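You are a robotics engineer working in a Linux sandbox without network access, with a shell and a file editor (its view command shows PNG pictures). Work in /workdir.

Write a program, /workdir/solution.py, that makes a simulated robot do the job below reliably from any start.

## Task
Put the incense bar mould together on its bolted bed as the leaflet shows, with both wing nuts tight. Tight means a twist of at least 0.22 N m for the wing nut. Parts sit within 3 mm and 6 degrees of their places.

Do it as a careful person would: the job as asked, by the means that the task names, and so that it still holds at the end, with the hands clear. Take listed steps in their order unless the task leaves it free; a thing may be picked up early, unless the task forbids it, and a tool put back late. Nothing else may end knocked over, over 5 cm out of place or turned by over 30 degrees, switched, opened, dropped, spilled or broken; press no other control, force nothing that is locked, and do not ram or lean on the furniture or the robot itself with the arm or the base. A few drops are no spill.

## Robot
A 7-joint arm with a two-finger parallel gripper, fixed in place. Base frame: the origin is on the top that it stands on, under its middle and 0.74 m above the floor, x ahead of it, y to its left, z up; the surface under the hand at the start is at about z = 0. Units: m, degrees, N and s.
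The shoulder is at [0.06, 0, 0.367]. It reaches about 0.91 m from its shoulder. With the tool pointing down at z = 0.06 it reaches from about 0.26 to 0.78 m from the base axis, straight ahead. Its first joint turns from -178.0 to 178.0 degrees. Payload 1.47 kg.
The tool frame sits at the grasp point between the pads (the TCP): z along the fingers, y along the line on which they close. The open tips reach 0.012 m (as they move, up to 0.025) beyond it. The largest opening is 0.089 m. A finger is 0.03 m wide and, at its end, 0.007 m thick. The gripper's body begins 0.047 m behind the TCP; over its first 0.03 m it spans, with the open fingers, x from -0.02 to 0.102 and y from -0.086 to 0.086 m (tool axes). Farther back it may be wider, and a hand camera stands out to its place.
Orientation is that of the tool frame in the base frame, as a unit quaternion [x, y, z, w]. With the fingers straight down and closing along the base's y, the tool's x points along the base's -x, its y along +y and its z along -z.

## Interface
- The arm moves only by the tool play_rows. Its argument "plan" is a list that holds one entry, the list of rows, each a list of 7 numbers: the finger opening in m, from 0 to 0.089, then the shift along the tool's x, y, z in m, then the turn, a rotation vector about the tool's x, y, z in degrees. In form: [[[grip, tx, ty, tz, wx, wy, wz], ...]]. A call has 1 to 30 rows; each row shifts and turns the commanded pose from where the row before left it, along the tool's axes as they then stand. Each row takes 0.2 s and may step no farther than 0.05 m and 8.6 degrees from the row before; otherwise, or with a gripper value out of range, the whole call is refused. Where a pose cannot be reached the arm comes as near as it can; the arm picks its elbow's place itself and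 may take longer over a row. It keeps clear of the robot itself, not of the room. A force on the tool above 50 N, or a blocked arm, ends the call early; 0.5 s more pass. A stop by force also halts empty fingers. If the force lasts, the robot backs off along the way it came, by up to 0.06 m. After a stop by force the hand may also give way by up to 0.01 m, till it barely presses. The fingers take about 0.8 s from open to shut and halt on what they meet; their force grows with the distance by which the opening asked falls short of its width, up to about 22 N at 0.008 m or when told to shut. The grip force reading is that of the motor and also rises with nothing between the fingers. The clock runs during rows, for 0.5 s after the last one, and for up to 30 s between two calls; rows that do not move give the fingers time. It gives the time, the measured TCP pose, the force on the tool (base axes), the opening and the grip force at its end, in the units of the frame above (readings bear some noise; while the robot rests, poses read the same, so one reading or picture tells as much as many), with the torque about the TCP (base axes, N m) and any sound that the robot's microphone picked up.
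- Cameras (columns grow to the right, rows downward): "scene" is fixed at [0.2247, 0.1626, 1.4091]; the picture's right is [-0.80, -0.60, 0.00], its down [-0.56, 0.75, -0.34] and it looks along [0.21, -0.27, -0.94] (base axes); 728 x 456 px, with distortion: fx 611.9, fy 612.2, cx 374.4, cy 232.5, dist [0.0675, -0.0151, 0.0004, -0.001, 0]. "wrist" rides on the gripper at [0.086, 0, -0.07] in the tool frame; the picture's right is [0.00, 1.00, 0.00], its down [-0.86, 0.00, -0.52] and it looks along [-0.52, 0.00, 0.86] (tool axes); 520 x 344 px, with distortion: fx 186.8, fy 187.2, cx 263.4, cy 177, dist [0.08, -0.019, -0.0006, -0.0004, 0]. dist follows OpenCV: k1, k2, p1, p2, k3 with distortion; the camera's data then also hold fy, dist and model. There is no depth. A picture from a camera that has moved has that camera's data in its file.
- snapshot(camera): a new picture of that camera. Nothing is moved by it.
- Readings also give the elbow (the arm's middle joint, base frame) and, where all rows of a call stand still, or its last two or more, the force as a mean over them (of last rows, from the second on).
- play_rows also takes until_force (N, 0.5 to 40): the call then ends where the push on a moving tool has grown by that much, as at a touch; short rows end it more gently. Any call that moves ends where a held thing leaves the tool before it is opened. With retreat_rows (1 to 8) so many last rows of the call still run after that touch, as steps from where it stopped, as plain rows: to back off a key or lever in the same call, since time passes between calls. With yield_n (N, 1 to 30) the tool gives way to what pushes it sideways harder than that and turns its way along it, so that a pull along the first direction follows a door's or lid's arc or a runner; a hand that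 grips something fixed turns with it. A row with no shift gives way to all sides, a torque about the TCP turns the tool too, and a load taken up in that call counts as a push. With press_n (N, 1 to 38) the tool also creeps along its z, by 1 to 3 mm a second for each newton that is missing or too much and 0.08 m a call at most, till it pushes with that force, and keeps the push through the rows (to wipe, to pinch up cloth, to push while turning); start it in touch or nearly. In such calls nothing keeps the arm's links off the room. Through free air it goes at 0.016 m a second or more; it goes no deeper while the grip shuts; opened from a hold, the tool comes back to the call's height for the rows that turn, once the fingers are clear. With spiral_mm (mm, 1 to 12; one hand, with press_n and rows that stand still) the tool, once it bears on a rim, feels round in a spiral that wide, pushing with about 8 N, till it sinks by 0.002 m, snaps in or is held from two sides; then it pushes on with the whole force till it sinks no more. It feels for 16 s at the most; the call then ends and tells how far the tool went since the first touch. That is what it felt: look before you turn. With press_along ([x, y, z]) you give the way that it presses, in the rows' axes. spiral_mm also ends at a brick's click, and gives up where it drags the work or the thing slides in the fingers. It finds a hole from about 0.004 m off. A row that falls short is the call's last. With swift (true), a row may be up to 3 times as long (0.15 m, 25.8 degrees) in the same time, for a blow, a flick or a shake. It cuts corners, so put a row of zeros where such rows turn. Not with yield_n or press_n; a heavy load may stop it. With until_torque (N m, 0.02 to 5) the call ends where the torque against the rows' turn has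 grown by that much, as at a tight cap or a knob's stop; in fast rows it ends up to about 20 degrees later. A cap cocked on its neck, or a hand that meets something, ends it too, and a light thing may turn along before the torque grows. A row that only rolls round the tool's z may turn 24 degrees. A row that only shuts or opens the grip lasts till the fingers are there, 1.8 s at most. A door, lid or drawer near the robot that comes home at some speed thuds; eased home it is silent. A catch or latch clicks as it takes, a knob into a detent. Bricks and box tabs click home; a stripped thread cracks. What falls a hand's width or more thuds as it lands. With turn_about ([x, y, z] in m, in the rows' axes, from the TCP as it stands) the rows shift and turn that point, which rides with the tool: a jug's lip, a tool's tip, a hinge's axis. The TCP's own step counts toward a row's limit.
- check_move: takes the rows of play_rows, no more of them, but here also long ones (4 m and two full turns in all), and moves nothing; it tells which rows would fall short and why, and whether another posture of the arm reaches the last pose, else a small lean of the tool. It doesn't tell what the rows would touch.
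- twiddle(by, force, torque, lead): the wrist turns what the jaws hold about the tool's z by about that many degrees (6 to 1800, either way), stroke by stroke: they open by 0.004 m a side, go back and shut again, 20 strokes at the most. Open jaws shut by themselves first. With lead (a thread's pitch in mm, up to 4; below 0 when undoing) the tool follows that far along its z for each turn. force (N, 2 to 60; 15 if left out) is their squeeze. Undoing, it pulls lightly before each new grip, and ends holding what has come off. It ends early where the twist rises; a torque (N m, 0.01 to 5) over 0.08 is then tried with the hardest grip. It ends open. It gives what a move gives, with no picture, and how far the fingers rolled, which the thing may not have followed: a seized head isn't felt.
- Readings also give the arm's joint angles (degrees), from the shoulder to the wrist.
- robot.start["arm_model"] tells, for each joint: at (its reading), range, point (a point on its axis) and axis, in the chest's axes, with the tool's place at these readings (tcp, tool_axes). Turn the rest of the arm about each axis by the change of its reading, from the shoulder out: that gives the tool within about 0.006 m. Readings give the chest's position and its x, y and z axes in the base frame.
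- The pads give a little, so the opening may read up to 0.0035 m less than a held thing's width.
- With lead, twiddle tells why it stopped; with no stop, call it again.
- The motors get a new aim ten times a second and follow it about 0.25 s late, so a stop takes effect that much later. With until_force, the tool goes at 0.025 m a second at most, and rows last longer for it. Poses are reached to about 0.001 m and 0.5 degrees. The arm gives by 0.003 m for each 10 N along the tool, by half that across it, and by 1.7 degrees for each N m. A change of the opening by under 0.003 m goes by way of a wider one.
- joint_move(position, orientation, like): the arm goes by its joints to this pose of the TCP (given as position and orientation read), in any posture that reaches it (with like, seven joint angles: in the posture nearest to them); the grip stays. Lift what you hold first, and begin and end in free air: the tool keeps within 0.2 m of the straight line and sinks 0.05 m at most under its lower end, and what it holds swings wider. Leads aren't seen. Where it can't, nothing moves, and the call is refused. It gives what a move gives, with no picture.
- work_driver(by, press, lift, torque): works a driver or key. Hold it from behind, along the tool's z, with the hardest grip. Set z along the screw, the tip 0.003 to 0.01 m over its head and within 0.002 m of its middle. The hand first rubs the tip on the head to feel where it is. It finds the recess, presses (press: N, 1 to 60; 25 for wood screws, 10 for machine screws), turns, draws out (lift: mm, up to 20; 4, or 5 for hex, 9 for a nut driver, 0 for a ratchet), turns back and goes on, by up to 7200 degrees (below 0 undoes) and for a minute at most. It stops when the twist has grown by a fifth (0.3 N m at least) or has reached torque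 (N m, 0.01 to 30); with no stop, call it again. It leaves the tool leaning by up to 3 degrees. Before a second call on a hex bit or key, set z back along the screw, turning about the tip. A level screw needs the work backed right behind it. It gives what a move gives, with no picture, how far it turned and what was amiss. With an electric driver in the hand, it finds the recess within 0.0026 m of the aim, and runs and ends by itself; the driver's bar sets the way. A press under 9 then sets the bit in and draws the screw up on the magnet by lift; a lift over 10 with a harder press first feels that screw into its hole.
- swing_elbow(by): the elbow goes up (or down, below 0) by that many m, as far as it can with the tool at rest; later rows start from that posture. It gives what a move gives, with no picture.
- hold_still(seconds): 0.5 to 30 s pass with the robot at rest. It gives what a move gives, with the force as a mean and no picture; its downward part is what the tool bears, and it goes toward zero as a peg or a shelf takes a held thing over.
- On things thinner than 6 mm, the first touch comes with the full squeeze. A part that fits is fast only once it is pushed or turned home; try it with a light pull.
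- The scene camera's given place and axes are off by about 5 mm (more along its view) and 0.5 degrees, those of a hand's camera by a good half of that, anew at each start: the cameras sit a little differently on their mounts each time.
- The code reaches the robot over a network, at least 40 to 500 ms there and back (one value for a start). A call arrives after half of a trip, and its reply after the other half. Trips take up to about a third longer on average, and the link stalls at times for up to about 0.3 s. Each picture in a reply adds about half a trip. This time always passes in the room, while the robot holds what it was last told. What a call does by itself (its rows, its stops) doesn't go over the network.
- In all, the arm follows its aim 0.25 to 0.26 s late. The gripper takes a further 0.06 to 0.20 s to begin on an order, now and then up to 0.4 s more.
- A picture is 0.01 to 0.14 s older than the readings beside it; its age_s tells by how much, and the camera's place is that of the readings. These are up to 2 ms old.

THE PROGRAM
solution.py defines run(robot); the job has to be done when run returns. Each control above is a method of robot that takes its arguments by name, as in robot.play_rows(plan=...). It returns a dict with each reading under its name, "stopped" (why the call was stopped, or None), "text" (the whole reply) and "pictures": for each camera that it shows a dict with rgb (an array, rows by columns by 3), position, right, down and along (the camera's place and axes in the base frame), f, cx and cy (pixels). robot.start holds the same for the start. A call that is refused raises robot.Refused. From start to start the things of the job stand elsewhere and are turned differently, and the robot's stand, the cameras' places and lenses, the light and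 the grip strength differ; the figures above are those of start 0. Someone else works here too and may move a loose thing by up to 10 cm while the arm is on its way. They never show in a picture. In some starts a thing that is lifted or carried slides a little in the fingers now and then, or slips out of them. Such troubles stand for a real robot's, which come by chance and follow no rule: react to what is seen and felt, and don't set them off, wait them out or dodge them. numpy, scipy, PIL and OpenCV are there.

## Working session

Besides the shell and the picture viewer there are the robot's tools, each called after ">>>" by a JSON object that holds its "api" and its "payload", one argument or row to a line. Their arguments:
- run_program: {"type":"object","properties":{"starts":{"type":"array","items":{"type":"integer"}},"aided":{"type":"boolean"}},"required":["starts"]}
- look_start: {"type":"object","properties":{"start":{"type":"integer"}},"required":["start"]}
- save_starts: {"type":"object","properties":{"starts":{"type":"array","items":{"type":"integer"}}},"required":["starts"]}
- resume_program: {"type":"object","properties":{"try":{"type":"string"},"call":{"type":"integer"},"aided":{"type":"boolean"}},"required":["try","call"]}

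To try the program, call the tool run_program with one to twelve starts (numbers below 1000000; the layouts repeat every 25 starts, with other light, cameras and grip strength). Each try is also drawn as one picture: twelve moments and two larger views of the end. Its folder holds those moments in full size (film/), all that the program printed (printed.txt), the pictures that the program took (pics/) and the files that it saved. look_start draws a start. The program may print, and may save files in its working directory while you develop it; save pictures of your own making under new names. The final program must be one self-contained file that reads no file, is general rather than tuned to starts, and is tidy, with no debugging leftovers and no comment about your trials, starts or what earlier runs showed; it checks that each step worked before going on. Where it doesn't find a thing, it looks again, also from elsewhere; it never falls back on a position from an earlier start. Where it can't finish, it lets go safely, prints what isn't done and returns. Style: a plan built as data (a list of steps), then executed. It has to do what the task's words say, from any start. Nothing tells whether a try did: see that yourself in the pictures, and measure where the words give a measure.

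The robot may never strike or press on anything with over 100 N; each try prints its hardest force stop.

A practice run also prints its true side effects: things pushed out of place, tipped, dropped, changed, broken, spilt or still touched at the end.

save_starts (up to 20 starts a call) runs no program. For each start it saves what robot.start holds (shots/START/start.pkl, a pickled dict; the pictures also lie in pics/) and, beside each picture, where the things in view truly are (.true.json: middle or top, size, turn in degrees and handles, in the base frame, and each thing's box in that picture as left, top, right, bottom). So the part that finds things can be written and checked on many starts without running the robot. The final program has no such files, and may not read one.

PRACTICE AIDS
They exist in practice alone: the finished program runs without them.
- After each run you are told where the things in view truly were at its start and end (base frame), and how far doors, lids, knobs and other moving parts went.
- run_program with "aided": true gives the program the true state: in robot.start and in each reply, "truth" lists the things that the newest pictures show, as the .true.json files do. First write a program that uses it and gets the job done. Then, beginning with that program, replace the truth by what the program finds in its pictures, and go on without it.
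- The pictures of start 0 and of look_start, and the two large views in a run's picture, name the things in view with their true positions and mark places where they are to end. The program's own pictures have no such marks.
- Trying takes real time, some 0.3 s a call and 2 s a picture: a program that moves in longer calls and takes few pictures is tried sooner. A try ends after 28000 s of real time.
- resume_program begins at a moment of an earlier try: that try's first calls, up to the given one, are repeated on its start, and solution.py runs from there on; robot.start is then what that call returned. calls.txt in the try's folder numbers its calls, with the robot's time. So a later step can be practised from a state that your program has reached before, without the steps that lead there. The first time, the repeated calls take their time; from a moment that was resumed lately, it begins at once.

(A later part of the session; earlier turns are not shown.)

```bash
cd /workdir; ls; wc -l src/*; cat src/i_work.py; cat src/z_run.txt
```

```text
dev
log.txt
mk.sh
pics
runs
shots
solution.py
src
src_027
src_old
start0
  103 src/a_base.py
  203 src/b_shapes.py
  102 src/c_view.py
  172 src/d_fit.py
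   80 src/e_bed.py
  134 src/e_locate.py
  169 src/f_arm.py
  313 src/g_bench.py
  101 src/h_grasp.py
  547 src/i_work.py
   24 src/z_run.txt
 1948 total
# ---------------------------------------------------------------- taking parts and putting them down

class Handler:
    """Takes parts from wherever they lie, and stands them on free places."""

    def __init__(self, arm, bench):
        self.arm, self.bench = arm, bench
        self.failed = []        # hand poses that did not work out

    def effort(self, hand, grasp, clouds):
        """How awkward it is to have the hand at this pose, and to go there and away again."""
        cost = max(strain(hand), strain(backed(hand, 0.06))) if lean_of(hand) < STEEPEST else np.inf
        wrist, wide = wrist_of(backed(hand, 0.03))[0], grasp.width + grasp.spare
        if min([wrist[2], *(np.linalg.norm(points - wrist, axis=1).min() for points in clouds)]) < WRIST_RADIUS + 0.012:
            return np.inf
        for opening, T in ((wide, hand), (wide, backed(hand, 0.03)),
                           (grasp.width, hand), (grasp.width, raised(hand, 0.02))):
            if cost < np.inf:
                room = gaps(hand_solids(opening), T, clouds) / MM
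                cost += (np.maximum(7 - room, 0) ** 2).sum() / 25 if room.min() > 0.9 else np.inf
        return cost + 6 * sum(distance(hand, T) < 0.012 and angle_between(hand, T) < 12 for T in self.failed)

    def check_place(self, part):
        """Fits a lying part anew with a new picture; forgets it if it is no longer there."""
        shape, view, screens = part.shape, self.arm.look(), self.bench.screens(part.pose, part)
        if part.views:
            part.views.append(view)
            guess = plainest(shape, fit(shape, part.pose, part.views, ANYHOW, 4, screens).pose)
            found = fit(shape, guess, [view], ANYHOW / 10, 2, screens)
        else:
            guesses = part.pose, best_of(shape, along(part.pose, 6 * MM, 1 * MM), view, screens)
            found = max((fit(shape, T, [view], ON_TABLE, 5, screens) for T in guesses), key=lambda found: found.match)
        if found.match < (0.4 if part.fallen else 0.5) and (found.seen > 0.25 or not part.views):
            self.bench.lose(part, phantom=True)
            raise Setback(f"the {shape.name} is not where it was")
        turned, part.pose = angle_between(part.pose, found.pose), rested(shape, found.pose)
        if turned > 15:
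            raise Setback(f"the {shape.name} lies otherwise than it seemed")

    def grip(self, part, grasp):
        """Goes to a part, looking at it on the way, and shuts the fingers on it."""
        arm, shape, goal = self.arm, part.shape, part.pose @ grasp.hand
        points = apply(inv(grasp.hand), shape.skin)
        over = tip_depth(grasp.width) - points[abs(points[:, 0]) < 20 * MM, 2].min() + 5 * MM
        arm.grip = grasp.width + grasp.spare
        if part.views:      # its pose is less sure, so the fingers open as wide as there is room
            clouds = self.bench.clouds(goal, part)
            arm.grip = max([arm.grip] + [wide for wide in arm.grip + np.array([4, 8, 14]) * MM if wide < WIDEST
                                         and gaps(hand_solids(wide), goal, clouds).min() > 2 * MM])
        self.failed.append(goal)
        self.bench.approach(backed(goal, over + 0.04))
        self.check_place(part)
        if arm.move(backed(part.pose @ grasp.hand, over), step=5 * MM, rest=1, until_force=5):
            raise Setback(f"the hand met something on its way to the {shape.name}")
        self.check_place(part)
        goal = part.pose @ grasp.hand
        arm.settle(backed(goal, over))
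        arm.move(backed(arm.hand, -(inv(arm.hand) @ goal)[2, 3]), step=3 * MM, until_force=5)
        if (inv(arm.hand) @ goal)[2, 3] > 3 * MM:
            raise Setback(f"the fingers met something beside the {shape.name}")
        arm.settle(goal)
        arm.set_grip(0)
        if not -3.6 * MM < arm.opening - grasp.width < 1.5 * MM or arm.opening < 1.5 * MM:
            self.bench.lose(part, phantom=arm.opening < 1.5 * MM)
            raise Setback(f"the fingers missed the {shape.name}")
        self.failed.pop()
        off = as_motion(inv(arm.hand) @ part.pose @ grasp.hand)
        part.held = part.gripped = motion(off * [1, 0, 1, 0, 1, 0]) @ inv(grasp.hand)
        arm.holding = arm.opening

    def take(self, part, grasp):
        self.grip(part, grasp)
        if self.arm.lift(0.018, step=0.005, until_force=15):
            self.failed.append(part.pose @ grasp.hand)
            self.let_go(part, grasp.spare)
            self.bench.lose(part)
            raise Setback(f"the {part.shape.name} is stuck")

    def let_go(self, part, spare):
        part.pose, part.held = self.arm.hand @ part.held, None
        self.arm.set_grip(self.arm.opening + spare)

    def free_place(self, part):
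        """A pose of the hand in which it can put the held part down on bare table."""
        arm, bench = self.arm, self.bench
        _, lying = attitude(part.shape, part.held)
        room = ndimage.distance_transform_edt(bench.bare & (bench.relief(part) == 0)) * CELL
        places = []
        for x, y, yaw in itertools.product(range(-300, 400, 25), range(-250, 250, 25), range(0, 360, 20)):
            spot = apply(bench.bed, (x * MM, y * MM, 0)) * [1, 1, 0]
            if room[cells(spot)] > 0.025:
                T = pose(spot, yaw) @ lying
                hand = T @ inv(part.held)
                (radius, *_, spin, sideways, _, _), free = polar(hand), room[cells(apply(T, part.shape.skin))].min()
                way = distance(hand, arm.hand) / 0.15 + abs(spin - polar(arm.hand)[3]) / 120
                posture = strain(hand) + 4 * abs(sideways) + 20 * max(0.33 - radius, radius - 0.65, 0)
                unchanged = tilt_of(T) > 60 and angle_between(T, part.pose) < 50
                places.append((way + posture + (max(0.05 - free, 0) / 0.012) ** 2 + 4 * unchanged, hand))
        grasp, best, least = Grasp(inv(part.held), arm.opening, 12 * MM, 0), None, np.inf
        for cost, hand in sorted(places, key=lambda place: place[0]):
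            if cost >= least:
                break
            cost += self.effort(raised(hand, 3 * MM), grasp, bench.clouds(hand, part))
            if cost < least:
                best, least = hand, cost
        if best is None:
            raise Setback("there is no free place on the table")
        return best

    def put_down(self, part):
        """Stands the held part on a free place, as upright as its grasp allows, and looks at it anew."""
        arm, hand = self.arm, self.free_place(part)
        self.failed.append(hand)
        self.bench.travel(raised(hand, 0.025), part)
        self.failed.pop()
        arm.lift(hand[2, 3] - arm.hand[2, 3] - 0.5 * MM, step=2 * MM, until_force=4)
        self.let_go(part, 3 * MM)
        arm.set_grip(arm.opening + 10 * MM)
        self.bench.lose(part)
        arm.move(backed(arm.hand, 0.06), step=0.01)

    def topple(self, part):
        """Turns a wall that is held by its long edges over between the fingers, so that they hold its faces.

        With the fingers pointing a little upwards and opened a little, it tips onto the lower pad.
        """
        arm, bench = self.arm, self.bench
        relief, ways = bench.relief(part), []
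        for bearing, side in itertools.product(range(-50, 51, 10), (1, -1)):
            outwards = pose(SHOULDER * [1, 1, 0], azimuth(bench.bed) + bearing)
            hand = outwards @ pose((0.42, 0, 0.23), roll=180 + side * 112)
            below = relief[cells(apply(hand, skin(boxes((-110, 110, -60, 60, -330, 60)), 0.01)))]
            ways.append((below.max() + 5 * below.mean() + 0.1 * distance(hand, arm.hand) + abs(bearing) / 2000, hand))
        bench.travel(min(ways, key=lambda way: way[0])[1], part, down=False)
        x, _, inner = apply(part.held, WALL.middle) - [0, 0, WALL.size[1] / 2]
        arm.set_grip(WALL.size[2] + 6 * MM)
        arm.play([np.zeros(6)] * 3)
        arm.set_grip(0)
        part.held = part.gripped = pose((x, 0, inner + tip_depth(WALL.size[1]) - tip_depth(WALL.size[2])), roll=180)
        arm.holding = WALL.size[1]
        if not 1.5 * MM < arm.opening < 7 * MM:
            raise Setback("the wall did not turn over")

    def relay(self, parts):
        """Moves one of these parts to a free place, on its way to standing upright there; tells whether it could."""
        best, least = None, np.inf
        for part in parts:
            clouds, own = self.bench.clouds(part.pose, part), [apply(part.pose, part.shape.skin)]
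            for grasp in sorted([*any_grasps(part), *wing_grasps(part)], key=lambda grasp: grasp.cost):
                if grasp.cost >= least:
                    break
                hand = part.pose @ grasp.hand
                if strain(hand) == np.inf or gaps(hand_solids(grasp.width + 3 * MM), hand, own).min() < 0.6 * MM:
                    continue
                cost = grasp.cost + (2 if can_topple(part.shape, grasp) else attitude(part.shape, inv(grasp.hand))[0])
                cost += self.effort(hand, grasp, clouds) if cost < least else 0
                if cost < least:
                    best, least = (part, grasp), cost
        if best is None:
            return False
        part, grasp = best
        self.take(part, grasp)
        if can_topple(part.shape, grasp):
            self.topple(part)
        self.put_down(part)
        return True

    def touches(self, part):
        """Random poses of the shut hand with its lowest corner on a part or beside it, and their cost."""
        rng, points = self.bench.rng, apply(part.pose, part.shape.skin)
        clouds, tips = self.bench.clouds(part.pose, part), oblong(-11 * MM, 11 * MM, 5 * MM, tip_depth(0))
        for spot in rng.choice(points[points[:, 2] > points[:, 2].max() - 16 * MM], 1000):
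            spot = spot + rng.normal(size=3) * [1, 1, 0] * rng.choice([0, 8 * MM])
            frame = turn(rng.normal(size=3) * [0.4, 0.4, 0]) @ hand_pose((0, 0, 0), rng.uniform(0, 360))
            hand = pose(spot + [0, 0, 2 * MM] - min(apply(frame, tips), key=lambda tip: tip[2])) @ frame
            aside = np.linalg.norm(spot - points.mean(axis=0)) / part.shape.size[0]
            cost = 12 * aside + lean_of(hand) / 10 + self.effort(hand, SHUT, clouds)
            if cost < np.inf:
                yield cost, hand

    def way_to_drag(self, part):
        """The best pose of the shut hand, its shift towards free room, and whether it hooks behind the part then."""
        points, relief = apply(part.pose, part.shape.skin), self.bench.relief(part)
        room = np.minimum(ndimage.distance_transform_edt(relief == 0) * CELL, 0.03)
        shifts, pulls, ways, fingers = circle(0, 0, 0.04, 0)[1:], [], [], hand_solids(0)[:4]
        for shift in shifts:
            rubs = [relief[cells(points + share * shift)] > points[:, 2].max() - 4 * MM for share in (0.3, 0.6, 1)]
            pulls.append(120 * np.mean(rubs) - room[cells(points + shift)].mean() / (3 * MM))
        for cost, hand in self.touches(part):
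            gap = depth_in(fingers, apply(inv(hand), points)).min()
            for shift, pull in zip(shifts, pulls):
                hooked = gap > 0.8 * MM and np.sum(depth_in(fingers, apply(inv(hand), points - 0.4 * shift)) < 0) > 8
                ways += [(cost + pull - 12 * hooked, hand, shift, hooked)] * bool(hooked or gap < 2 * MM)
        clouds = self.bench.clouds(part.pose, part)
        for _, hand, shift, hooked in sorted(ways, key=lambda way: way[0]):
            if all(self.effort(pose(share * shift) @ hand, SHUT, clouds) < 8 for share in (0.4, 1)):
                return hand, shift, hooked
        return None

    def drag(self, part):
        """Draws a part that cannot be gripped towards free room, with the shut fingertips behind it or on it."""
        arm, way = self.arm, self.way_to_drag(part)
        if way:
            hand, shift, hooked = way
            arm.grip = 0.0
            self.failed.append(pose(shift) @ hand)
            self.bench.approach(backed(raised(hand, 0.016), 0.05))
            arm.move(raised(hand, 0.016), step=5 * MM, until_force=4)
            if arm.lift(-0.017 if hooked else -0.026, step=2 * MM, until_force=3):
                arm.move(pose(shift) @ arm.hand, step=4 * MM, press_n=4, press_along=(-arm.hand[2, :3]).tolist())
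            elif hooked:
                arm.move(pose(shift) @ arm.hand, step=4 * MM, until_force=6)
            arm.lift(0.012, until_force=10)
            arm.move(backed(arm.hand, 0.05), step=0.01)
        self.bench.lose(part)

    def regroup(self):
        """After a setback: puts down what is still in the hand, and draws the open fingers back."""
        arm = self.arm
        for part in [part for part in self.bench.parts if part.held is not None]:
            arm.set_grip(0)
            if arm.opening > 1.5 * MM:
                arm.holding = arm.opening
                self.put_down(part)
                return
            part.pose, part.held = arm.hand @ part.held, None
            self.bench.lose(part)
        if arm.grip == 0 and arm.opening > 1.5 * MM:
            arm.set_grip(arm.opening + 6 * MM)
        arm.move(backed(arm.hand, 0.04), step=0.01, until_force=15)


# ---------------------------------------------------------------- fitting parts

PITCH = 1.25 * MM
THREAD = 8.3 * MM       # how far a nut runs down its stud
TWIST = 0.55            # N m; the reading includes some friction, so it is well over what counts as tight
NUDGES = [(0, 0), (1, 0), (-1, 0), (0, 1), (0, -1), (2, 0), (-2, 0)]


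def turns_of(shape, seat):
    """The poses in which a part may sit in this seat."""
    return [seat @ pose(yaw=yaw) for yaw in range(0, 360, shape.period)]


def sits(shape, T, seat):
    return any(distance(T, seat) < 2.8 * MM and angle_between(T, seat) < 4 for seat in turns_of(shape, seat))


def on_stud(T, seat):
    """Whether a nut is on the stud of this seat, at any height."""
    x, y, z = (inv(seat) @ T)[:3, 3]
    return np.hypot(x, y) < 3 * MM and z > -3 * MM and tilt_of(T) < 12


class Fitter(Handler):
    """Puts parts in their seats."""

    def choose(self, parts, seats, grasps):
        """The best (part, grasp, seat, drop): drop is how far over the seat the fingers have to let go."""
        best, least = None, np.inf
        for part in parts:
            here, there = self.bench.clouds(part.pose, part), self.bench.clouds(seats[0], part)
            for grasp in grasps:
                hand = part.pose @ grasp.hand
                cost = grasp.cost + tilt_of(part.pose) / 12
                cost += self.effort(hand, grasp, here) if cost < least else 0
                for seat in seats if cost < least else ():
                    for drop in np.arange(0, 0.62 * part.shape.entry, 2) * MM:
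                        total = cost + drop / (3 * MM) + self.effort(raised(seat @ grasp.hand, drop), grasp, there)
                        if total < least:
                            best, least = (part, grasp, seat, drop), total
                        if total < np.inf:
                            break
        return best

    def fetch(self, shape, seats, grasps):
        """Takes a part so that it can go into one of these seats, and gives what choose gives.

        If none lies right for that, it lays one anew or makes room round it, and gives None.
        Parts that have fallen come first, since they may be in the way of others.
        """
        bench = self.bench
        bench.search(shape)
        loose = bench.loose(shape)
        fallen = [part for part in loose if part.fallen]
        for parts in (fallen,) if any(map(bench.on_bed, fallen)) else (fallen, loose):
            choice = self.choose([part for part in parts if not (shape is NUT and part.views)], seats, grasps)
            if choice:
                self.take(*choice[:2])
                return choice
            if self.relay(parts):
                return None
        hemmed = max(loose, key=bench.on_bed)
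        if not self.relay(bench.neighbours(hemmed)):
            self.drag(hemmed)
        return None

    def check_hold(self, part):
        """Fits the held part anew, since it may have slid in the fingers."""
        view = self.arm.look()
        part.held = inv(view.hand) @ fit_held(part.shape, view.hand @ part.gripped, view).pose

    def lowest(self, part, seat):
        """How far the held part's lowest point is over its seat."""
        return apply(self.arm.hand @ part.held, corners(part.shape.solids))[:, 2].min() - seat[2, 3]

    def enter(self, part, aim):
        """Brings the part over its pins, slots or studs and a little way into them; tells whether it went in.

        Between the combs one end goes in first, is pushed home lengthwise, and then the other end follows.
        """
        arm, shape = self.arm, part.shape
        rear = -np.sign(part.held[0, 0])
        end = np.array([rear * shape.size[0] / 2, 0, 0]) * shape.slotted
        start = raised(aim, (shape.entry + 3) * MM)
        if shape.slotted:
            start = start @ pose(end - [rear * 2.5 * MM, 0, 0], pitch=rear * 5) @ pose(-end)
        arm.move(start @ inv(part.held), step=0.01, rest=1)
        self.check_hold(part)
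        arm.settle(start @ inv(part.held), apply(part.held, end))
        arm.lift((shape.entry - 6) * MM - self.lowest(part, aim), step=1 * MM, until_force=3 if shape.slotted else 5)
        if self.lowest(part, aim) > (shape.entry - 4) * MM:
            return False
        if not shape.slotted:
            return True
        level = raised(aim, self.lowest(part, aim))
        for shift, pitch, guard in ((1.2, 5, {"until_force": 5}), (0.6, 0, {"until_torque": 0.15})):
            goal = level @ pose(end + [rear * shift * MM, 0, 0], pitch=rear * pitch) @ pose(-end) @ inv(part.held)
            arm.follow(line(arm.hand, goal, 1 * MM, 0.5), **guard)
        return tilt_of(arm.hand @ part.held) < 1.2

    def lower(self, part, seat, floor, free):
        """Feels the part down to its seat, or the hand to its floor, giving way sideways; tells whether it got there."""
        arm = self.arm
        drop = max(floor - arm.hand[2, 3] + self.lowest(part, seat), 0)
        for _ in range(8):
            left, push = self.lowest(part, seat) - drop + 0.5 * MM, arm.force - free
            lever = (seat[2, 3] + part.shape.entry * MM - arm.hand[2, 3]) * UP
            if left < 1.2 * MM or push[2] > 10 or np.hypot(*(arm.torque - np.cross(lever, push))[:2]) > 0.2:
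                break
            side = np.where(abs(push[:2]) > 2.5, np.sign(push[:2]), 0) * MM
            arm.move(pose((*side, -min(left, 9 * MM))) @ arm.hand, step=2 * MM, until_force=5)
            if self.lowest(part, seat) - drop > left - 1.5 * MM:
                break
        return self.lowest(part, seat) < drop + 3 * MM

    def insert(self, part, seat, floor):
        arm, shape = self.arm, part.shape
        self.bench.travel(raised(seat, shape.entry * MM + 0.016) @ inv(part.held), part)
        self.check_hold(part)
        free, held = arm.force, part.held
        for nudge in NUDGES:
            if self.enter(part, seat @ pose(np.r_[nudge, 0] * MM)) and self.lower(part, seat, floor, free):
                return
            arm.lift((shape.entry + 4) * MM - self.lowest(part, seat), step=0.01, rest=1)
            self.check_hold(part)
            if distance(part.held, held) > 5 * MM or angle_between(part.held, held) > 4:
                break
        self.bench.doubtful = True
        raise Setback(f"the {shape.name} does not go in")

    def feels_seated(self, shape, seat):
        """Touches the top of a part in this seat with shut fingers; tells whether it is at the right height."""
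        arm = self.arm
        touch = backed(hand_pose(apply(seat, (0, 0, shape.size[2])), yaw_of(arm.hand)), tip_depth(0))
        arm.grip = 0.0
        arm.move(raised(touch, 0.035), step=0.015, rest=3)
        arm.lift(-0.045, step=4 * MM, until_force=4)
        height = arm.hand[2, 3] - touch[2, 3]
        arm.lift(0.03)
        return abs(height) < 2.8 * MM

    def check_seat(self, part, seat):
        """Makes sure that the part sits in its seat: from two heights, or by touch if it is sunk between walls."""
        shape, views = part.shape, []
        for rise in (0.025, 0.05):
            self.arm.lift(rise, step=0.0125, rest=1)
            views.append(self.arm.look())
        found = fit(shape, seat, views, IN_SEAT, screens=self.bench.screens(seat, part))
        seen = found.match > 0.6 and sits(shape, found.pose, seat)
        if not (self.feels_seated(shape, seat) if shape is RAMMER else seen):
            self.bench.lose(part, phantom=part.fallen)
            raise Setback(f"the {shape.name} does not sit in its place")
        part.pose, part.seat = found.pose if seen else seat, seat

    def filled(self, shape, seat):
        """Whether this seat has its part. One that has fallen right into it may stay there."""
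        self.bench.find_lost()
        for part in self.bench.loose(shape):
            if shape is not NUT and sits(shape, part.pose, seat):
                hands = [seat @ grasp.hand for grasp in seating_grasps(shape)[:2]]
                self.bench.approach(min(hands, key=strain), down=False)
                self.check_seat(part, seat)
        return any(part.seat is not None and distance(part.seat, seat) < 1 * MM for part in self.bench.parts)

    def fill(self, step):
        """Does a step of the plan. A part that lies badly takes several rounds."""
        seat = self.bench.bed @ step.seat
        for _ in range(6):
            if self.filled(step.shape, seat):
                return
            step.method(self, step.shape, seat)
        raise Setback(f"the {step.shape.name} does not come to stand upright")

    def fit_part(self, shape, seat):
        choice = self.fetch(shape, turns_of(shape, seat), seating_grasps(shape))
        if choice:
            part, grasp, seat, drop = choice
            self.insert(part, seat, (seat @ grasp.hand)[2, 3] + drop)
            if shape is COMB:   # to the outer end of its play, which leaves most room for the walls
                self.arm.move(pose(-1.3 * MM * seat[:3, 1]) @ self.arm.hand, step=0.5 * MM, until_force=5)
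            self.let_go(part, grasp.spare)
            self.check_seat(part, seat)

    # wing nuts

    def caught(self):
        """Whether a light pull shows that the held nut is on its thread."""
        return bool(self.arm.lift(5 * MM, step=1 * MM, until_force=5))

    def start_nut(self, part, seat):
        """Sets the held nut on its stud and starts the thread; half a turn is enough."""
        arm = self.arm
        for nudge in NUDGES:
            aim = seat @ pose(np.r_[nudge, NUT.entry + 6] * MM) @ inv(part.held)
            self.bench.travel(aim, part)
            arm.settle(aim, part.held[:3, 3])
            arm.lift(-12 * MM, step=1.5 * MM, until_force=4)
            arm.play([[0, 0, 0, 0, 0, 15]] * 12, press_n=5)
            if self.caught():
                return
        raise Setback("the wing nut does not catch its thread")

    def regrip(self, start):
        """Opens the fingers wider than the wings, turns back to this pose and shuts them again."""
        arm = self.arm
        arm.grip, arm.holding = 0.05, 0.0
        angle = wrap(yaw_of(inv(arm.hand) @ start) + 200) - 200
        arm.follow([arm.hand] + [start @ pose(yaw=-angle * k / 8) for k in range(8, -1, -1)], rest=1)
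        if distance(arm.hand, start) > 1.2 * MM:
            arm.settle(start)
        arm.set_grip(0)
        if not 1 * MM < arm.opening < 7 * MM:
            raise Setback("the fingers missed the wings")

    def turn_on(self, start, step):
        """Turns clockwise, following the thread, to half a turn from start; tells whether the twist stopped it."""
        done = wrap(yaw_of(inv(start) @ self.arm.hand) - 90) + 90
        angles = np.linspace(done + 7, 180, int(np.ceil((173 - done) / step)) + 1) if done < 173 else []
        helix = [start @ pose((0, 0, PITCH * angle / 360), angle) for angle in angles]
        return self.arm.follow(helix, until_torque=0.15)

    def tighten(self):
        """Turns on by small steps; tells whether the twist has reached its mark."""
        arm = self.arm
        for count in range(14):
            arm.play([[0, 0, 0, 0, 0, 4], np.zeros(6), np.zeros(6)])
            if arm.torque[2] > TWIST:
                return True
            if count >= 2 and arm.torque[2] < 0.12:
                break
        return False

    def screw_down(self, start, height):
        """Turns the held nut, which is this high over its seat, stroke by stroke until it is tight."""
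        for stroke in range(19):
            hand = raised(start, max(height - PITCH * stroke / 2, 0))
            if stroke:
                self.regrip(hand)
            for _ in range(3):
                if not self.turn_on(hand, 23 if hand[2, 3] - start[2, 3] > 2 * MM else 12):
                    break
                if self.tighten():
                    return
        raise Setback("the wing nut does not come tight")

    def fit_nut(self, shape, seat):
        arm, bench = self.arm, self.bench
        seat = pose(seat[:3, 3], azimuth(seat) + 90)
        grasps = [grasp for grasp in seating_grasps(shape) if grasp.cost == 0]
        part = next((part for part in bench.loose(shape) if on_stud(part.pose, seat)), None)
        if part:
            part.pose, part.views = pose((*seat[:2, 3], part.pose[2, 3]), yaw_of(part.pose)), []
            grasp = min(grasps, key=lambda grasp: abs(wrist_state(part.pose @ grasp.hand)[1]))
            self.grip(part, grasp)
            height = part.pose[2, 3] - seat[2, 3] if self.caught() else None
        else:
            choice = self.fetch(shape, [raised(seat, THREAD)], grasps)
            if not choice:
                return
            part, grasp, height = *choice[:2], None
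        seat = min(turns_of(shape, seat), key=lambda seat: wrist_state(seat @ grasp.hand)[1])
        if height is None:
            self.start_nut(part, seat)
        part.pose, part.held = seat, None
        try:
            self.screw_down(seat @ grasp.hand, THREAD if height is None else height)
        except Setback:
            bench.lose(part)
            raise
        seat = pose(seat[:3, 3], yaw_of(arm.hand))
        arm.set_grip(0.03)
        self.check_seat(part, seat)


# ---------------------------------------------------------------- the job

@dataclass
class Step:
    title: str
    shape: Shape
    seat: np.ndarray
    method: callable = Fitter.fit_part


def seat_at(x, y, z, yaw=0):
    """A pose on the bed, whose origin is under its middle and whose x runs along it."""
    return pose(np.array([x, y, z]) * MM, yaw)


PLAN = [Step("liner on the pins", LINER, seat_at(0, 0, 12)),
        Step("first end comb, teeth inwards", COMB, seat_at(95, 0, 18, 90)),
        Step("second end comb, teeth inwards", COMB, seat_at(-95, 0, 18, -90)),
        Step("first wall in its slots", WALL, seat_at(0, -9, 18)),
        Step("second wall in its slots", WALL, seat_at(0, 9, 18)),
        Step("third wall in its slots", WALL, seat_at(0, -27, 18)),
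        Step("fourth wall in its slots", WALL, seat_at(0, 27, 18)),
        Step("first rammer between the walls", RAMMER, seat_at(0, -18, 18)),
        Step("second rammer between the walls", RAMMER, seat_at(0, 18, 18)),
        Step("third rammer between the walls", RAMMER, seat_at(0, 0, 18)),
        Step("press bar on the studs", BAR, seat_at(0, 0, 75.7, 90)),
        Step("first wing nut, tight", NUT, seat_at(0, 56, 87.7), Fitter.fit_nut),
        Step("second wing nut, tight", NUT, seat_at(0, -56, 87.7), Fitter.fit_nut)]
ATTEMPTS = 10


def persist(fitter, action, *arguments):
    """Tries an action, and again after each setback. A fit that fails in its arithmetic is one too."""
    for attempt in range(ATTEMPTS):
        try:
            if attempt:
                fitter.regroup()
            return action(*arguments)
        except (Setback, ValueError, cv2.error) as setback:
            print(f"Setback: {setback}.")
    raise Impasse("there were too many setbacks")


def withdraw(fitter):
    """Leaves the hand empty, open and clear of everything."""
    fitter.regroup()
    fitter.arm.grip = WIDEST / 2
    fitter.arm.lift(max(0.25 - fitter.arm.hand[2, 3], 0), rest=2)


def run(robot):
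    arm = Arm(robot)
    fitter = Fitter(arm, Bench(arm))
    to_do = list(PLAN)
    try:
        persist(fitter, fitter.bench.take_stock)
        while to_do:
            persist(fitter, fitter.fill, to_do[0])
            print(f"Done: {to_do.pop(0).title}.")
    except Impasse as impasse:
        print(f"Stopped, since {impasse}. Not done: {'; '.join(step.title for step in to_do)}.")
    try:
        persist(fitter, withdraw, fitter)
    except Impasse:
        print("The hand could not be drawn clear.")
```

```bash
cd /workdir; cat src/g_bench.py; cat mk.sh; cat dev/ed.py
```

```text
# ---------------------------------------------------------------- the bench

STOCK = {LINER: 1, COMB: 2, WALL: 4, RAMMER: 3, BAR: 1, NUT: 2}
STATIONS = [(0, 0), (-0.25, 0), (0.28, 0), (-0.25, -0.14), (0, -0.14), (0.33, -0.14),
            (0.3, 0.15), (0, 0.15), (-0.2, 0.1)]    # places to look at, in the bed's frame
SURE = 0.8              # the match from which a fit is believed without more ado
CELL = 4 * MM
PLAN_VIEW = np.moveaxis(np.mgrid[-0.6:1.2:CELL, -1.0:1.0:CELL, 0:1], 0, -1)[:, :, 0]


def cells(points):
    """The indices of these points in a plan view of the table."""
    index = np.round((points[..., :2] - PLAN_VIEW[0, 0, :2]) / CELL).astype(int)
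    return tuple(np.moveaxis(np.clip(index, 0, np.array(PLAN_VIEW.shape[:2]) - 1), -1, 0))


@dataclass(eq=False)
class Part:
    shape: Shape
    pose: np.ndarray
    fallen: bool = False
    views: list = field(default_factory=list)   # if it lies anyhow: the pictures that tell how
    seat: np.ndarray = None     # its seat, once it is in it
    held: np.ndarray = None     # its pose in the hand, while it is held
    gripped: np.ndarray = None  # the same, when the fingers shut


def overlap(shape, A, B):
    """Whether two parts of this shape would share more room than they do by touching."""
    return np.mean(depth_in(shape.solids, apply(inv(A) @ B, shape.skin * [1, 0, 1])) < 0.5 * MM) > 0.15


def gaps(solids, T, clouds):
    """The gaps between boxes at the pose T and the table, and then each of these clouds of points."""
    tips = corners(solids)
    low, high = tips.min(axis=0) - 0.01, tips.max(axis=0) + 0.01
    found = [apply(T, tips)[:, 2].min()]
    for points in clouds:
        points = (points - T[:3, 3]) @ T[:3, :3]
        points = points[((points > low) & (points < high)).all(axis=1)]
        if len(points):
            found.append(depth_in(solids, points).min())
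    return np.array(found)


def clear_of_stand(hand, body):
    """The hand's pose, moved outwards until these points of it can rise past the stand's plate."""
    for shift in np.arange(0, 0.16, 0.01):
        moved = pose(pose(yaw=azimuth(hand))[:3, 0] * shift) @ hand
        points = apply(moved, body)
        if not ((points > STAND[0, 0] - [0.004, 0.004, 1]) & (points < STAND[0, 1] + 0.004)).all(axis=1).any():
            break
    return moved


def over_roof(route, body, roof):
    """Hand poses along this route that keep these points of the hand over the roof; they rise once and sink once."""
    way = route[:1] + [T for a, b in itertools.pairwise(route) for T in sweep(a, b, 3)]
    planned = np.array([T[2, 3] for T in way])
    ball = np.vstack([circle(0, 0, np.cos(a), -np.sin(a)) for a in (0.3, 0.7, 1.1, 1.5)]) * WRIST_RADIUS
    bodies = (np.vstack([apply(T, body), wrist_of(T)[0] + ball]) for T in way)
    need = planned + [(roof[cells(points)] - points[:, 2]).max() for points in bodies]
    need = np.maximum(ndimage.maximum_filter1d(need, 7), planned)
    heights = np.minimum(np.maximum.accumulate(need), np.maximum.accumulate(need[::-1])[::-1])
    return [raised(T, dz) for T, dz in zip(way, heights - planned)][::3]


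class Bench:
    """What is known of the bed and the things around it, and the way through them."""

    def __init__(self, arm):
        self.arm = arm
        self.bed = None
        self.parts = []
        self.lost = []          # parts that are no longer where they were
        self.phantoms = []      # poses at which a part seemed to lie, but did not
        self.bare = np.zeros(PLAN_VIEW.shape[:2], bool)
        self.rng = np.random.default_rng(0)
        self.fixtures = {}
        self.fix("stand", pose(), STAND, 10 * MM)

    def fix(self, name, T, solids, pitch=4 * MM):
        self.fixtures[name] = (T, solids, apply(T, skin(solids, pitch)))

    def things(self, skip=None):
        """(pose, boxes, points on their surface) of all that is known to stand on the table."""
        parts = [(part.pose, part.shape.solids, apply(part.pose, part.shape.skin))
                 for part in self.parts if part is not skip]
        return [*self.fixtures.values(), *parts]

    def clouds(self, T, skip=None, radius=0.36):
        """The surface points of each thing, as far as they are near this pose."""
        near = [points[np.linalg.norm(points - T[:3, 3], axis=1) < radius] for *_, points in self.things(skip)]
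        return [points for points in near if len(points)]

    def screens(self, T, skip=None):
        """The things that may hide a part at this pose."""
        near = [other for other in self.parts if other is not skip and distance(other.pose, T) < 0.2]
        return [(self.bed, POSTS)] + [(other.pose, other.shape.solids) for other in near]

    def relief(self, skip=None):
        """A plan view of how high things stand."""
        points = np.vstack([points for *_, points in self.things(skip)])
        heights = np.zeros(PLAN_VIEW.shape[:2], np.float32)
        np.maximum.at(heights, cells(points), points[:, 2])
        return heights

    def loose(self, shape):
        return [part for part in self.parts if part.shape is shape and part.seat is None]

    def on_bed(self, part):
        """Whether some of this part lies over the place of the mould."""
        x, y, _ = abs(apply(inv(self.bed) @ part.pose, part.shape.skin)).T
        return bool(((x < 0.11) & (y < 0.04)).any())

    def neighbours(self, part):
        """The loose parts that may keep the fingers from this one."""
        points = apply(part.pose, part.shape.skin)
        return [other for other in self.parts if other is not part and other.seat is None
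                and depth_in(other.shape.solids, apply(inv(other.pose), points)).min() < 0.025]

    def lose(self, part, phantom=False):
        self.parts.remove(part)
        self.lost.append(part)
        self.phantoms += [part.pose] * phantom

    # moving about

    def travel(self, goal, load=None, down=True):
        """Takes the hand to the goal, or over it, as low as the things on the way allow.

        A load may come in lengthwise, if that keeps it lower than the straight way does.
        """
        arm = self.arm
        body = skin(hand_solids(max(arm.grip, arm.opening)), 8 * MM)
        if load:
            body = np.vstack([body, apply(load.held, load.shape.skin)])
        disc = cv2.getStructuringElement(cv2.MORPH_ELLIPSE, (7, 7))
        roof = np.maximum(cv2.dilate(self.relief(load), disc), 22 * MM) + 11 * MM
        first, last = clear_of_stand(arm.hand, body), clear_of_stand(goal, body)
        routes = [[first, last]]
        if load:
            ahead = (last @ load.held)[:3, 0] * [1, 1, 0] * (load.shape.size[0] / 2 + 0.035)
            vias = [clear_of_stand(pose(side * ahead) @ last, body) for side in (1, -1)]
            routes += [[first, via, last] for via in vias if strain(via) < np.inf]
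        way = min((over_roof(route, body, roof) for route in routes),
                  key=lambda way: sum(T[2, 3] ** 2 for T in way))
        stops = [first] * 2 * bool(distance(arm.hand, first)) + way[:1] * 2 * bool(distance(first, way[0])) + way[1:]
        if not down or distance(way[-1], goal) < 1 * MM:
            goal = way[-1]
        else:
            stops += [way[-1]] + [last] * 2 * bool(distance(last, goal)) + [goal]
        poses = [T for a, b in zip([arm.hand] + stops, stops) for T in line(a, b, 0.02 if load else 0.036)]
        stopped = arm.follow(poses, rest=1)
        if not stopped and distance(arm.hand, goal) > 6 * MM:
            stopped = arm.move(goal, rest=1)
        exact = distance(arm.hand, goal) < 6 * MM and angle_between(arm.hand, goal) < 3
        if stopped and "robot's body" not in stopped or (down or load) and not exact:
            raise Setback(f"the hand did not get there ({stopped or 'out of reach'})")

    def approach(self, goal, down=True):
        """Takes the empty hand there by way of the free air, where the arm sets its straying elbow upright again."""
        self.travel(aloft(self.arm.hand), down=False)
        if self.arm.hand[2, 3] > 0.25:
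            self.arm.unfold(aloft(goal))
        self.travel(goal, down=down)

    def view_of(self, point, height=0.40):
        self.approach(overhead(point, height), down=False)
        return self.arm.look()

    # finding things

    def find_bed(self):
        """Looks round from high up until two pictures agree on the bed; gives the pictures."""
        arm = self.arm
        arm.lift(max(0.38 - arm.hand[2, 3], 0))
        rounds = itertools.product((0.41, 0.55, 0.3), (-20, 35, -45, 60, 10, -80, 95))
        for count, (radius, bearing) in enumerate(rounds):
            goal = overhead(apply(pose(SHOULDER * [1, 1, 0], bearing), (radius, 0, 0)), 0.48)
            if count == 0:
                arm.unfold(goal)
            arm.follow(sweep(arm.hand, goal), rest=1)
            first = arm.look()
            guess = spot_bed(first)
            if guess is not None:
                arm.follow(sweep(arm.hand, overhead(guess[:3, 3], 0.41)), rest=1)
                second = arm.look()
                self.bed = spot_bed(second)
                if self.bed is not None and distance(self.bed, guess) < 0.02:
                    return [first, second]
        raise Setback("the bed is not to be seen")

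    def find_leaflet(self, views):
        """Adds the leaflet, which is tall enough to be in the arm's way. It is sought along both sides of the bed."""
        guesses = [self.bed @ pose(yaw=yaw) @ pose((0, y, 0)) for yaw in (0, 180) for y in np.arange(0.16, 0.3, 0.015)]
        guesses += [found.pose for view in views for found in detect(LEAFLET, view, 2)]
        fits = [fit(LEAFLET, T, views, reach=5) for T in guesses]
        best = max(fits, key=lambda found: found.match * (found.seen > 0.3))
        if best.match > 0.5 and best.seen > 0.3:
            self.fix("leaflet", best.pose, LEAFLET.solids + np.array([[-8], [8]]) * MM, 11 * MM)

    def take_stock(self):
        """Finds the bed, the leaflet and the parts, and calibrates the camera on the bed."""
        arm, lens = self.arm, self.arm.lens
        views = self.find_bed()
        table = apply(self.bed, [(x * MM, y * MM, 0) for x in range(-200, 200, 10) for y in range(-200, 200, 10)])
        lens.gain = 100 / np.median(sample(views[1].raw, views[1].project(table)), axis=0)
        views += [self.view_of(apply(self.bed, (x, y, 0))) for x, y in STATIONS[1:3]]
        self.bed, _ = calibrate(views, self.bed, lens)
        self.find_leaflet(views)
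        close = []
        for bearing, height in ((130, 0.26), (45, 0.22), (-45, 0.3), (-130, 0.24)):
            self.travel(gaze(self.bed[:3, 3], height, azimuth(self.bed) + bearing), down=False)
            close.append(arm.look())
        self.bed, misfit = calibrate(views + close, self.bed, lens)
        if misfit > 0.6:
            raise Setback("the pictures do not agree on the bed")
        self.fix("plate", self.bed, PLATE)
        self.fix("posts", self.bed, POSTS)
        for view in views + close:
            colours, pixels = colours_at(view, view.project(PLAN_VIEW)), view.project(PLAN_VIEW)
            grey = (np.ptp(colours, axis=2) < 14) & (abs(colours.mean(axis=2) - 100) < 30)
            self.bare |= grey & view.in_frame(pixels, 35)
        for shape in STOCK:
            self.gather(shape, views[1:])
        self.add_supports()

    def is_new(self, shape, T):
        """Whether a part at this pose would be on the bench, and none of those that are known."""
        known = [part for part in self.parts if part.shape is shape]
        x, y, _ = apply(inv(self.bed), T[:3, 3])
        return (len(known) < STOCK[shape] and -0.44 < x < 0.55 and abs(y) < 0.4
                and not any(overlap(shape, part.pose, T) for part in known))

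    def gather(self, shape, views):
        """Adds the upright parts of this shape that the pictures show."""
        fits = [found for view in views for found in detect(shape, view, STOCK[shape] + 2)]
        for found in sorted(fits, key=lambda found: -found.match - 0.2 * found.seen):
            if found.match > SURE and found.seen > 0.6 and self.is_new(shape, found.pose):
                self.parts.append(Part(shape, found.pose))

    def add_supports(self):
        """Adds the liner's rest and the rack, which are known by the parts that stand on them."""
        liners, walls, rammers = ([part.pose for part in self.loose(shape) if part.pose[2, 3] > 4 * MM]
                                  for shape in (LINER, WALL, RAMMER))
        if liners:
            self.fix("rest", liners[0], REST)
        if walls:
            floor = pose(np.mean(walls, axis=0)[:3, 3] * [1, 1, 0], yaw_of(walls[0]))
            left, right = (self.bare[cells(apply(floor, circle(0, y, 0.04, 0)))].mean() for y in (0.125, -0.125))
            side = sum((inv(floor) @ T)[1, 3] for T in rammers) or round(right - left)
            self.fix("rack", floor, rack_solids(-66 if side > 0 else -183, 66 if side < 0 else 183))

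    def look_round(self, point, height):
        """Pictures of this place from the left, from the robot's side and from the right."""
        views = []
        for bearing, lean in ((80, -3), (0, 32), (-80, -3)):
            bearing += azimuth(pose(point))
            ways = [(abs(yaw) / 20 + abs(tip) / 8, gaze(point, height, bearing + yaw, lean + tip))
                    for yaw in (0, 20, -20, 40, -40) for tip in (0, 10, -10, -20, -35)]
            go = self.travel if views else self.approach
            go(min(ways, key=lambda way: way[0] + min(strain(way[1]), 99))[1], down=False)
            views.append(self.arm.look())
        return views

    def appraise(self, shape, T, views):
        """Fits a part that seems to lie at T; gives how credible that is, and the part."""
        screens = self.screens(T)
        found = fit(shape, plainest(shape, T), views, ANYHOW, 2.5, screens)
        part, merit = Part(shape, rested(shape, plainest(shape, found.pose)), True, list(views)), found.match
        if shape is NUT:    # it is small and often lies in shade, so its hue tells as much as its edges
            merit = (merit + brass_fit(found.pose, views, screens)) / 2
        level = min(np.array([0, 12, 18]) * MM, key=lambda level: abs(level - found.pose[2, 3]))
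        if tilt_of(found.pose) < 15 and abs(level - found.pose[2, 3]) < 3 * MM:
            upright = fit(shape, pose((*found.pose[:2, 3], level), yaw_of(found.pose)), views, ON_TABLE, 2.5, screens)
            if upright.match > found.match - 0.04 and angle_between(upright.pose, found.pose) * shape.size[0] < 0.6:
                part = Part(shape, upright.pose, True)
        doubts = sum(distance(T, part.pose) < 8 * MM and angle_between(T, part.pose) < 20 for T in self.phantoms)
        merit -= absurdity(shape, part.pose, self.things()) + max(0.7 - found.seen, 0) + 0.15 * doubts
        return merit * self.is_new(shape, part.pose), part

    def recover(self, shape, expected, height=0.28):
        """Looks for a part that lies anyhow near this pose; tells whether one was found."""
        views = self.look_round(apply(expected, shape.middle) * [1, 1, 0] + [0, 0, 0.025], height)
        for part in self.loose(shape):
            found = fit(shape, part.pose, views, ANYHOW if part.views else ON_TABLE, 5, self.screens(part.pose, part))
            if found.match > SURE and found.seen > 0.6:
                part.pose = rested(shape, found.pose)
        guesses = likely_poses(shape, views, self.parts, expected, self.rng)
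        merit, part = max((self.appraise(shape, T, views) for T in guesses), key=lambda pair: pair[0])
        if merit > 0.55:
            self.parts.append(part)
        return merit > 0.55

    def find_lost(self):
        """Looks for each lost part where it was last, and then all round there."""
        while self.lost:
            part = self.lost[-1]
            for x, y, height in [(0, 0, 0.28), (0, 0, 0.2), *circle(0, 0, 0.12, 0.25, 5)[1:]]:
                if self.recover(part.shape, pose((x, y, 0)) @ part.pose, height):
                    break
            self.lost.remove(part)

    def search(self, shape):
        """Looks from one place after another until a loose part of this shape is known."""
        for anyhow, (x, y) in itertools.product((False, True), STATIONS):
            if self.loose(shape):
                return
            place = self.bed @ pose((x, y, 0))
            self.recover(shape, place) if anyhow else self.gather(shape, [self.view_of(place[:3, 3])])
        if not self.loose(shape):
            raise Impasse(f"no {shape.name} is to be seen")
#!/bin/sh
cd /workdir; cat src/[a-y]_*.py src/z_run.txt "$@" > solution.py; (cd /tmp; PYTHONPATH=$PYTHONPATH:/workdir python -B -c "import solution")
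def sub(p,a,b):
    p='/workdir/src/'+p; s=open(p).read(); assert s.count(a)==1,(p,a[:60],s.count(a)); open(p,'w').write(s.replace(a,b))
def cut(p,a,b,new):
    p='/workdir/src/'+p; s=open(p).read(); i=s.index(a); j=s.index(b,i) if b else len(s); open(p,'w').write(s[:i]+new+s[j:])
A,B,C,D,L,F,G,H,W,Z='a_base.py b_shapes.py c_view.py d_fit.py e_locate.py f_arm.py g_bench.py h_grasp.py i_work.py z_run.txt'.split()
```

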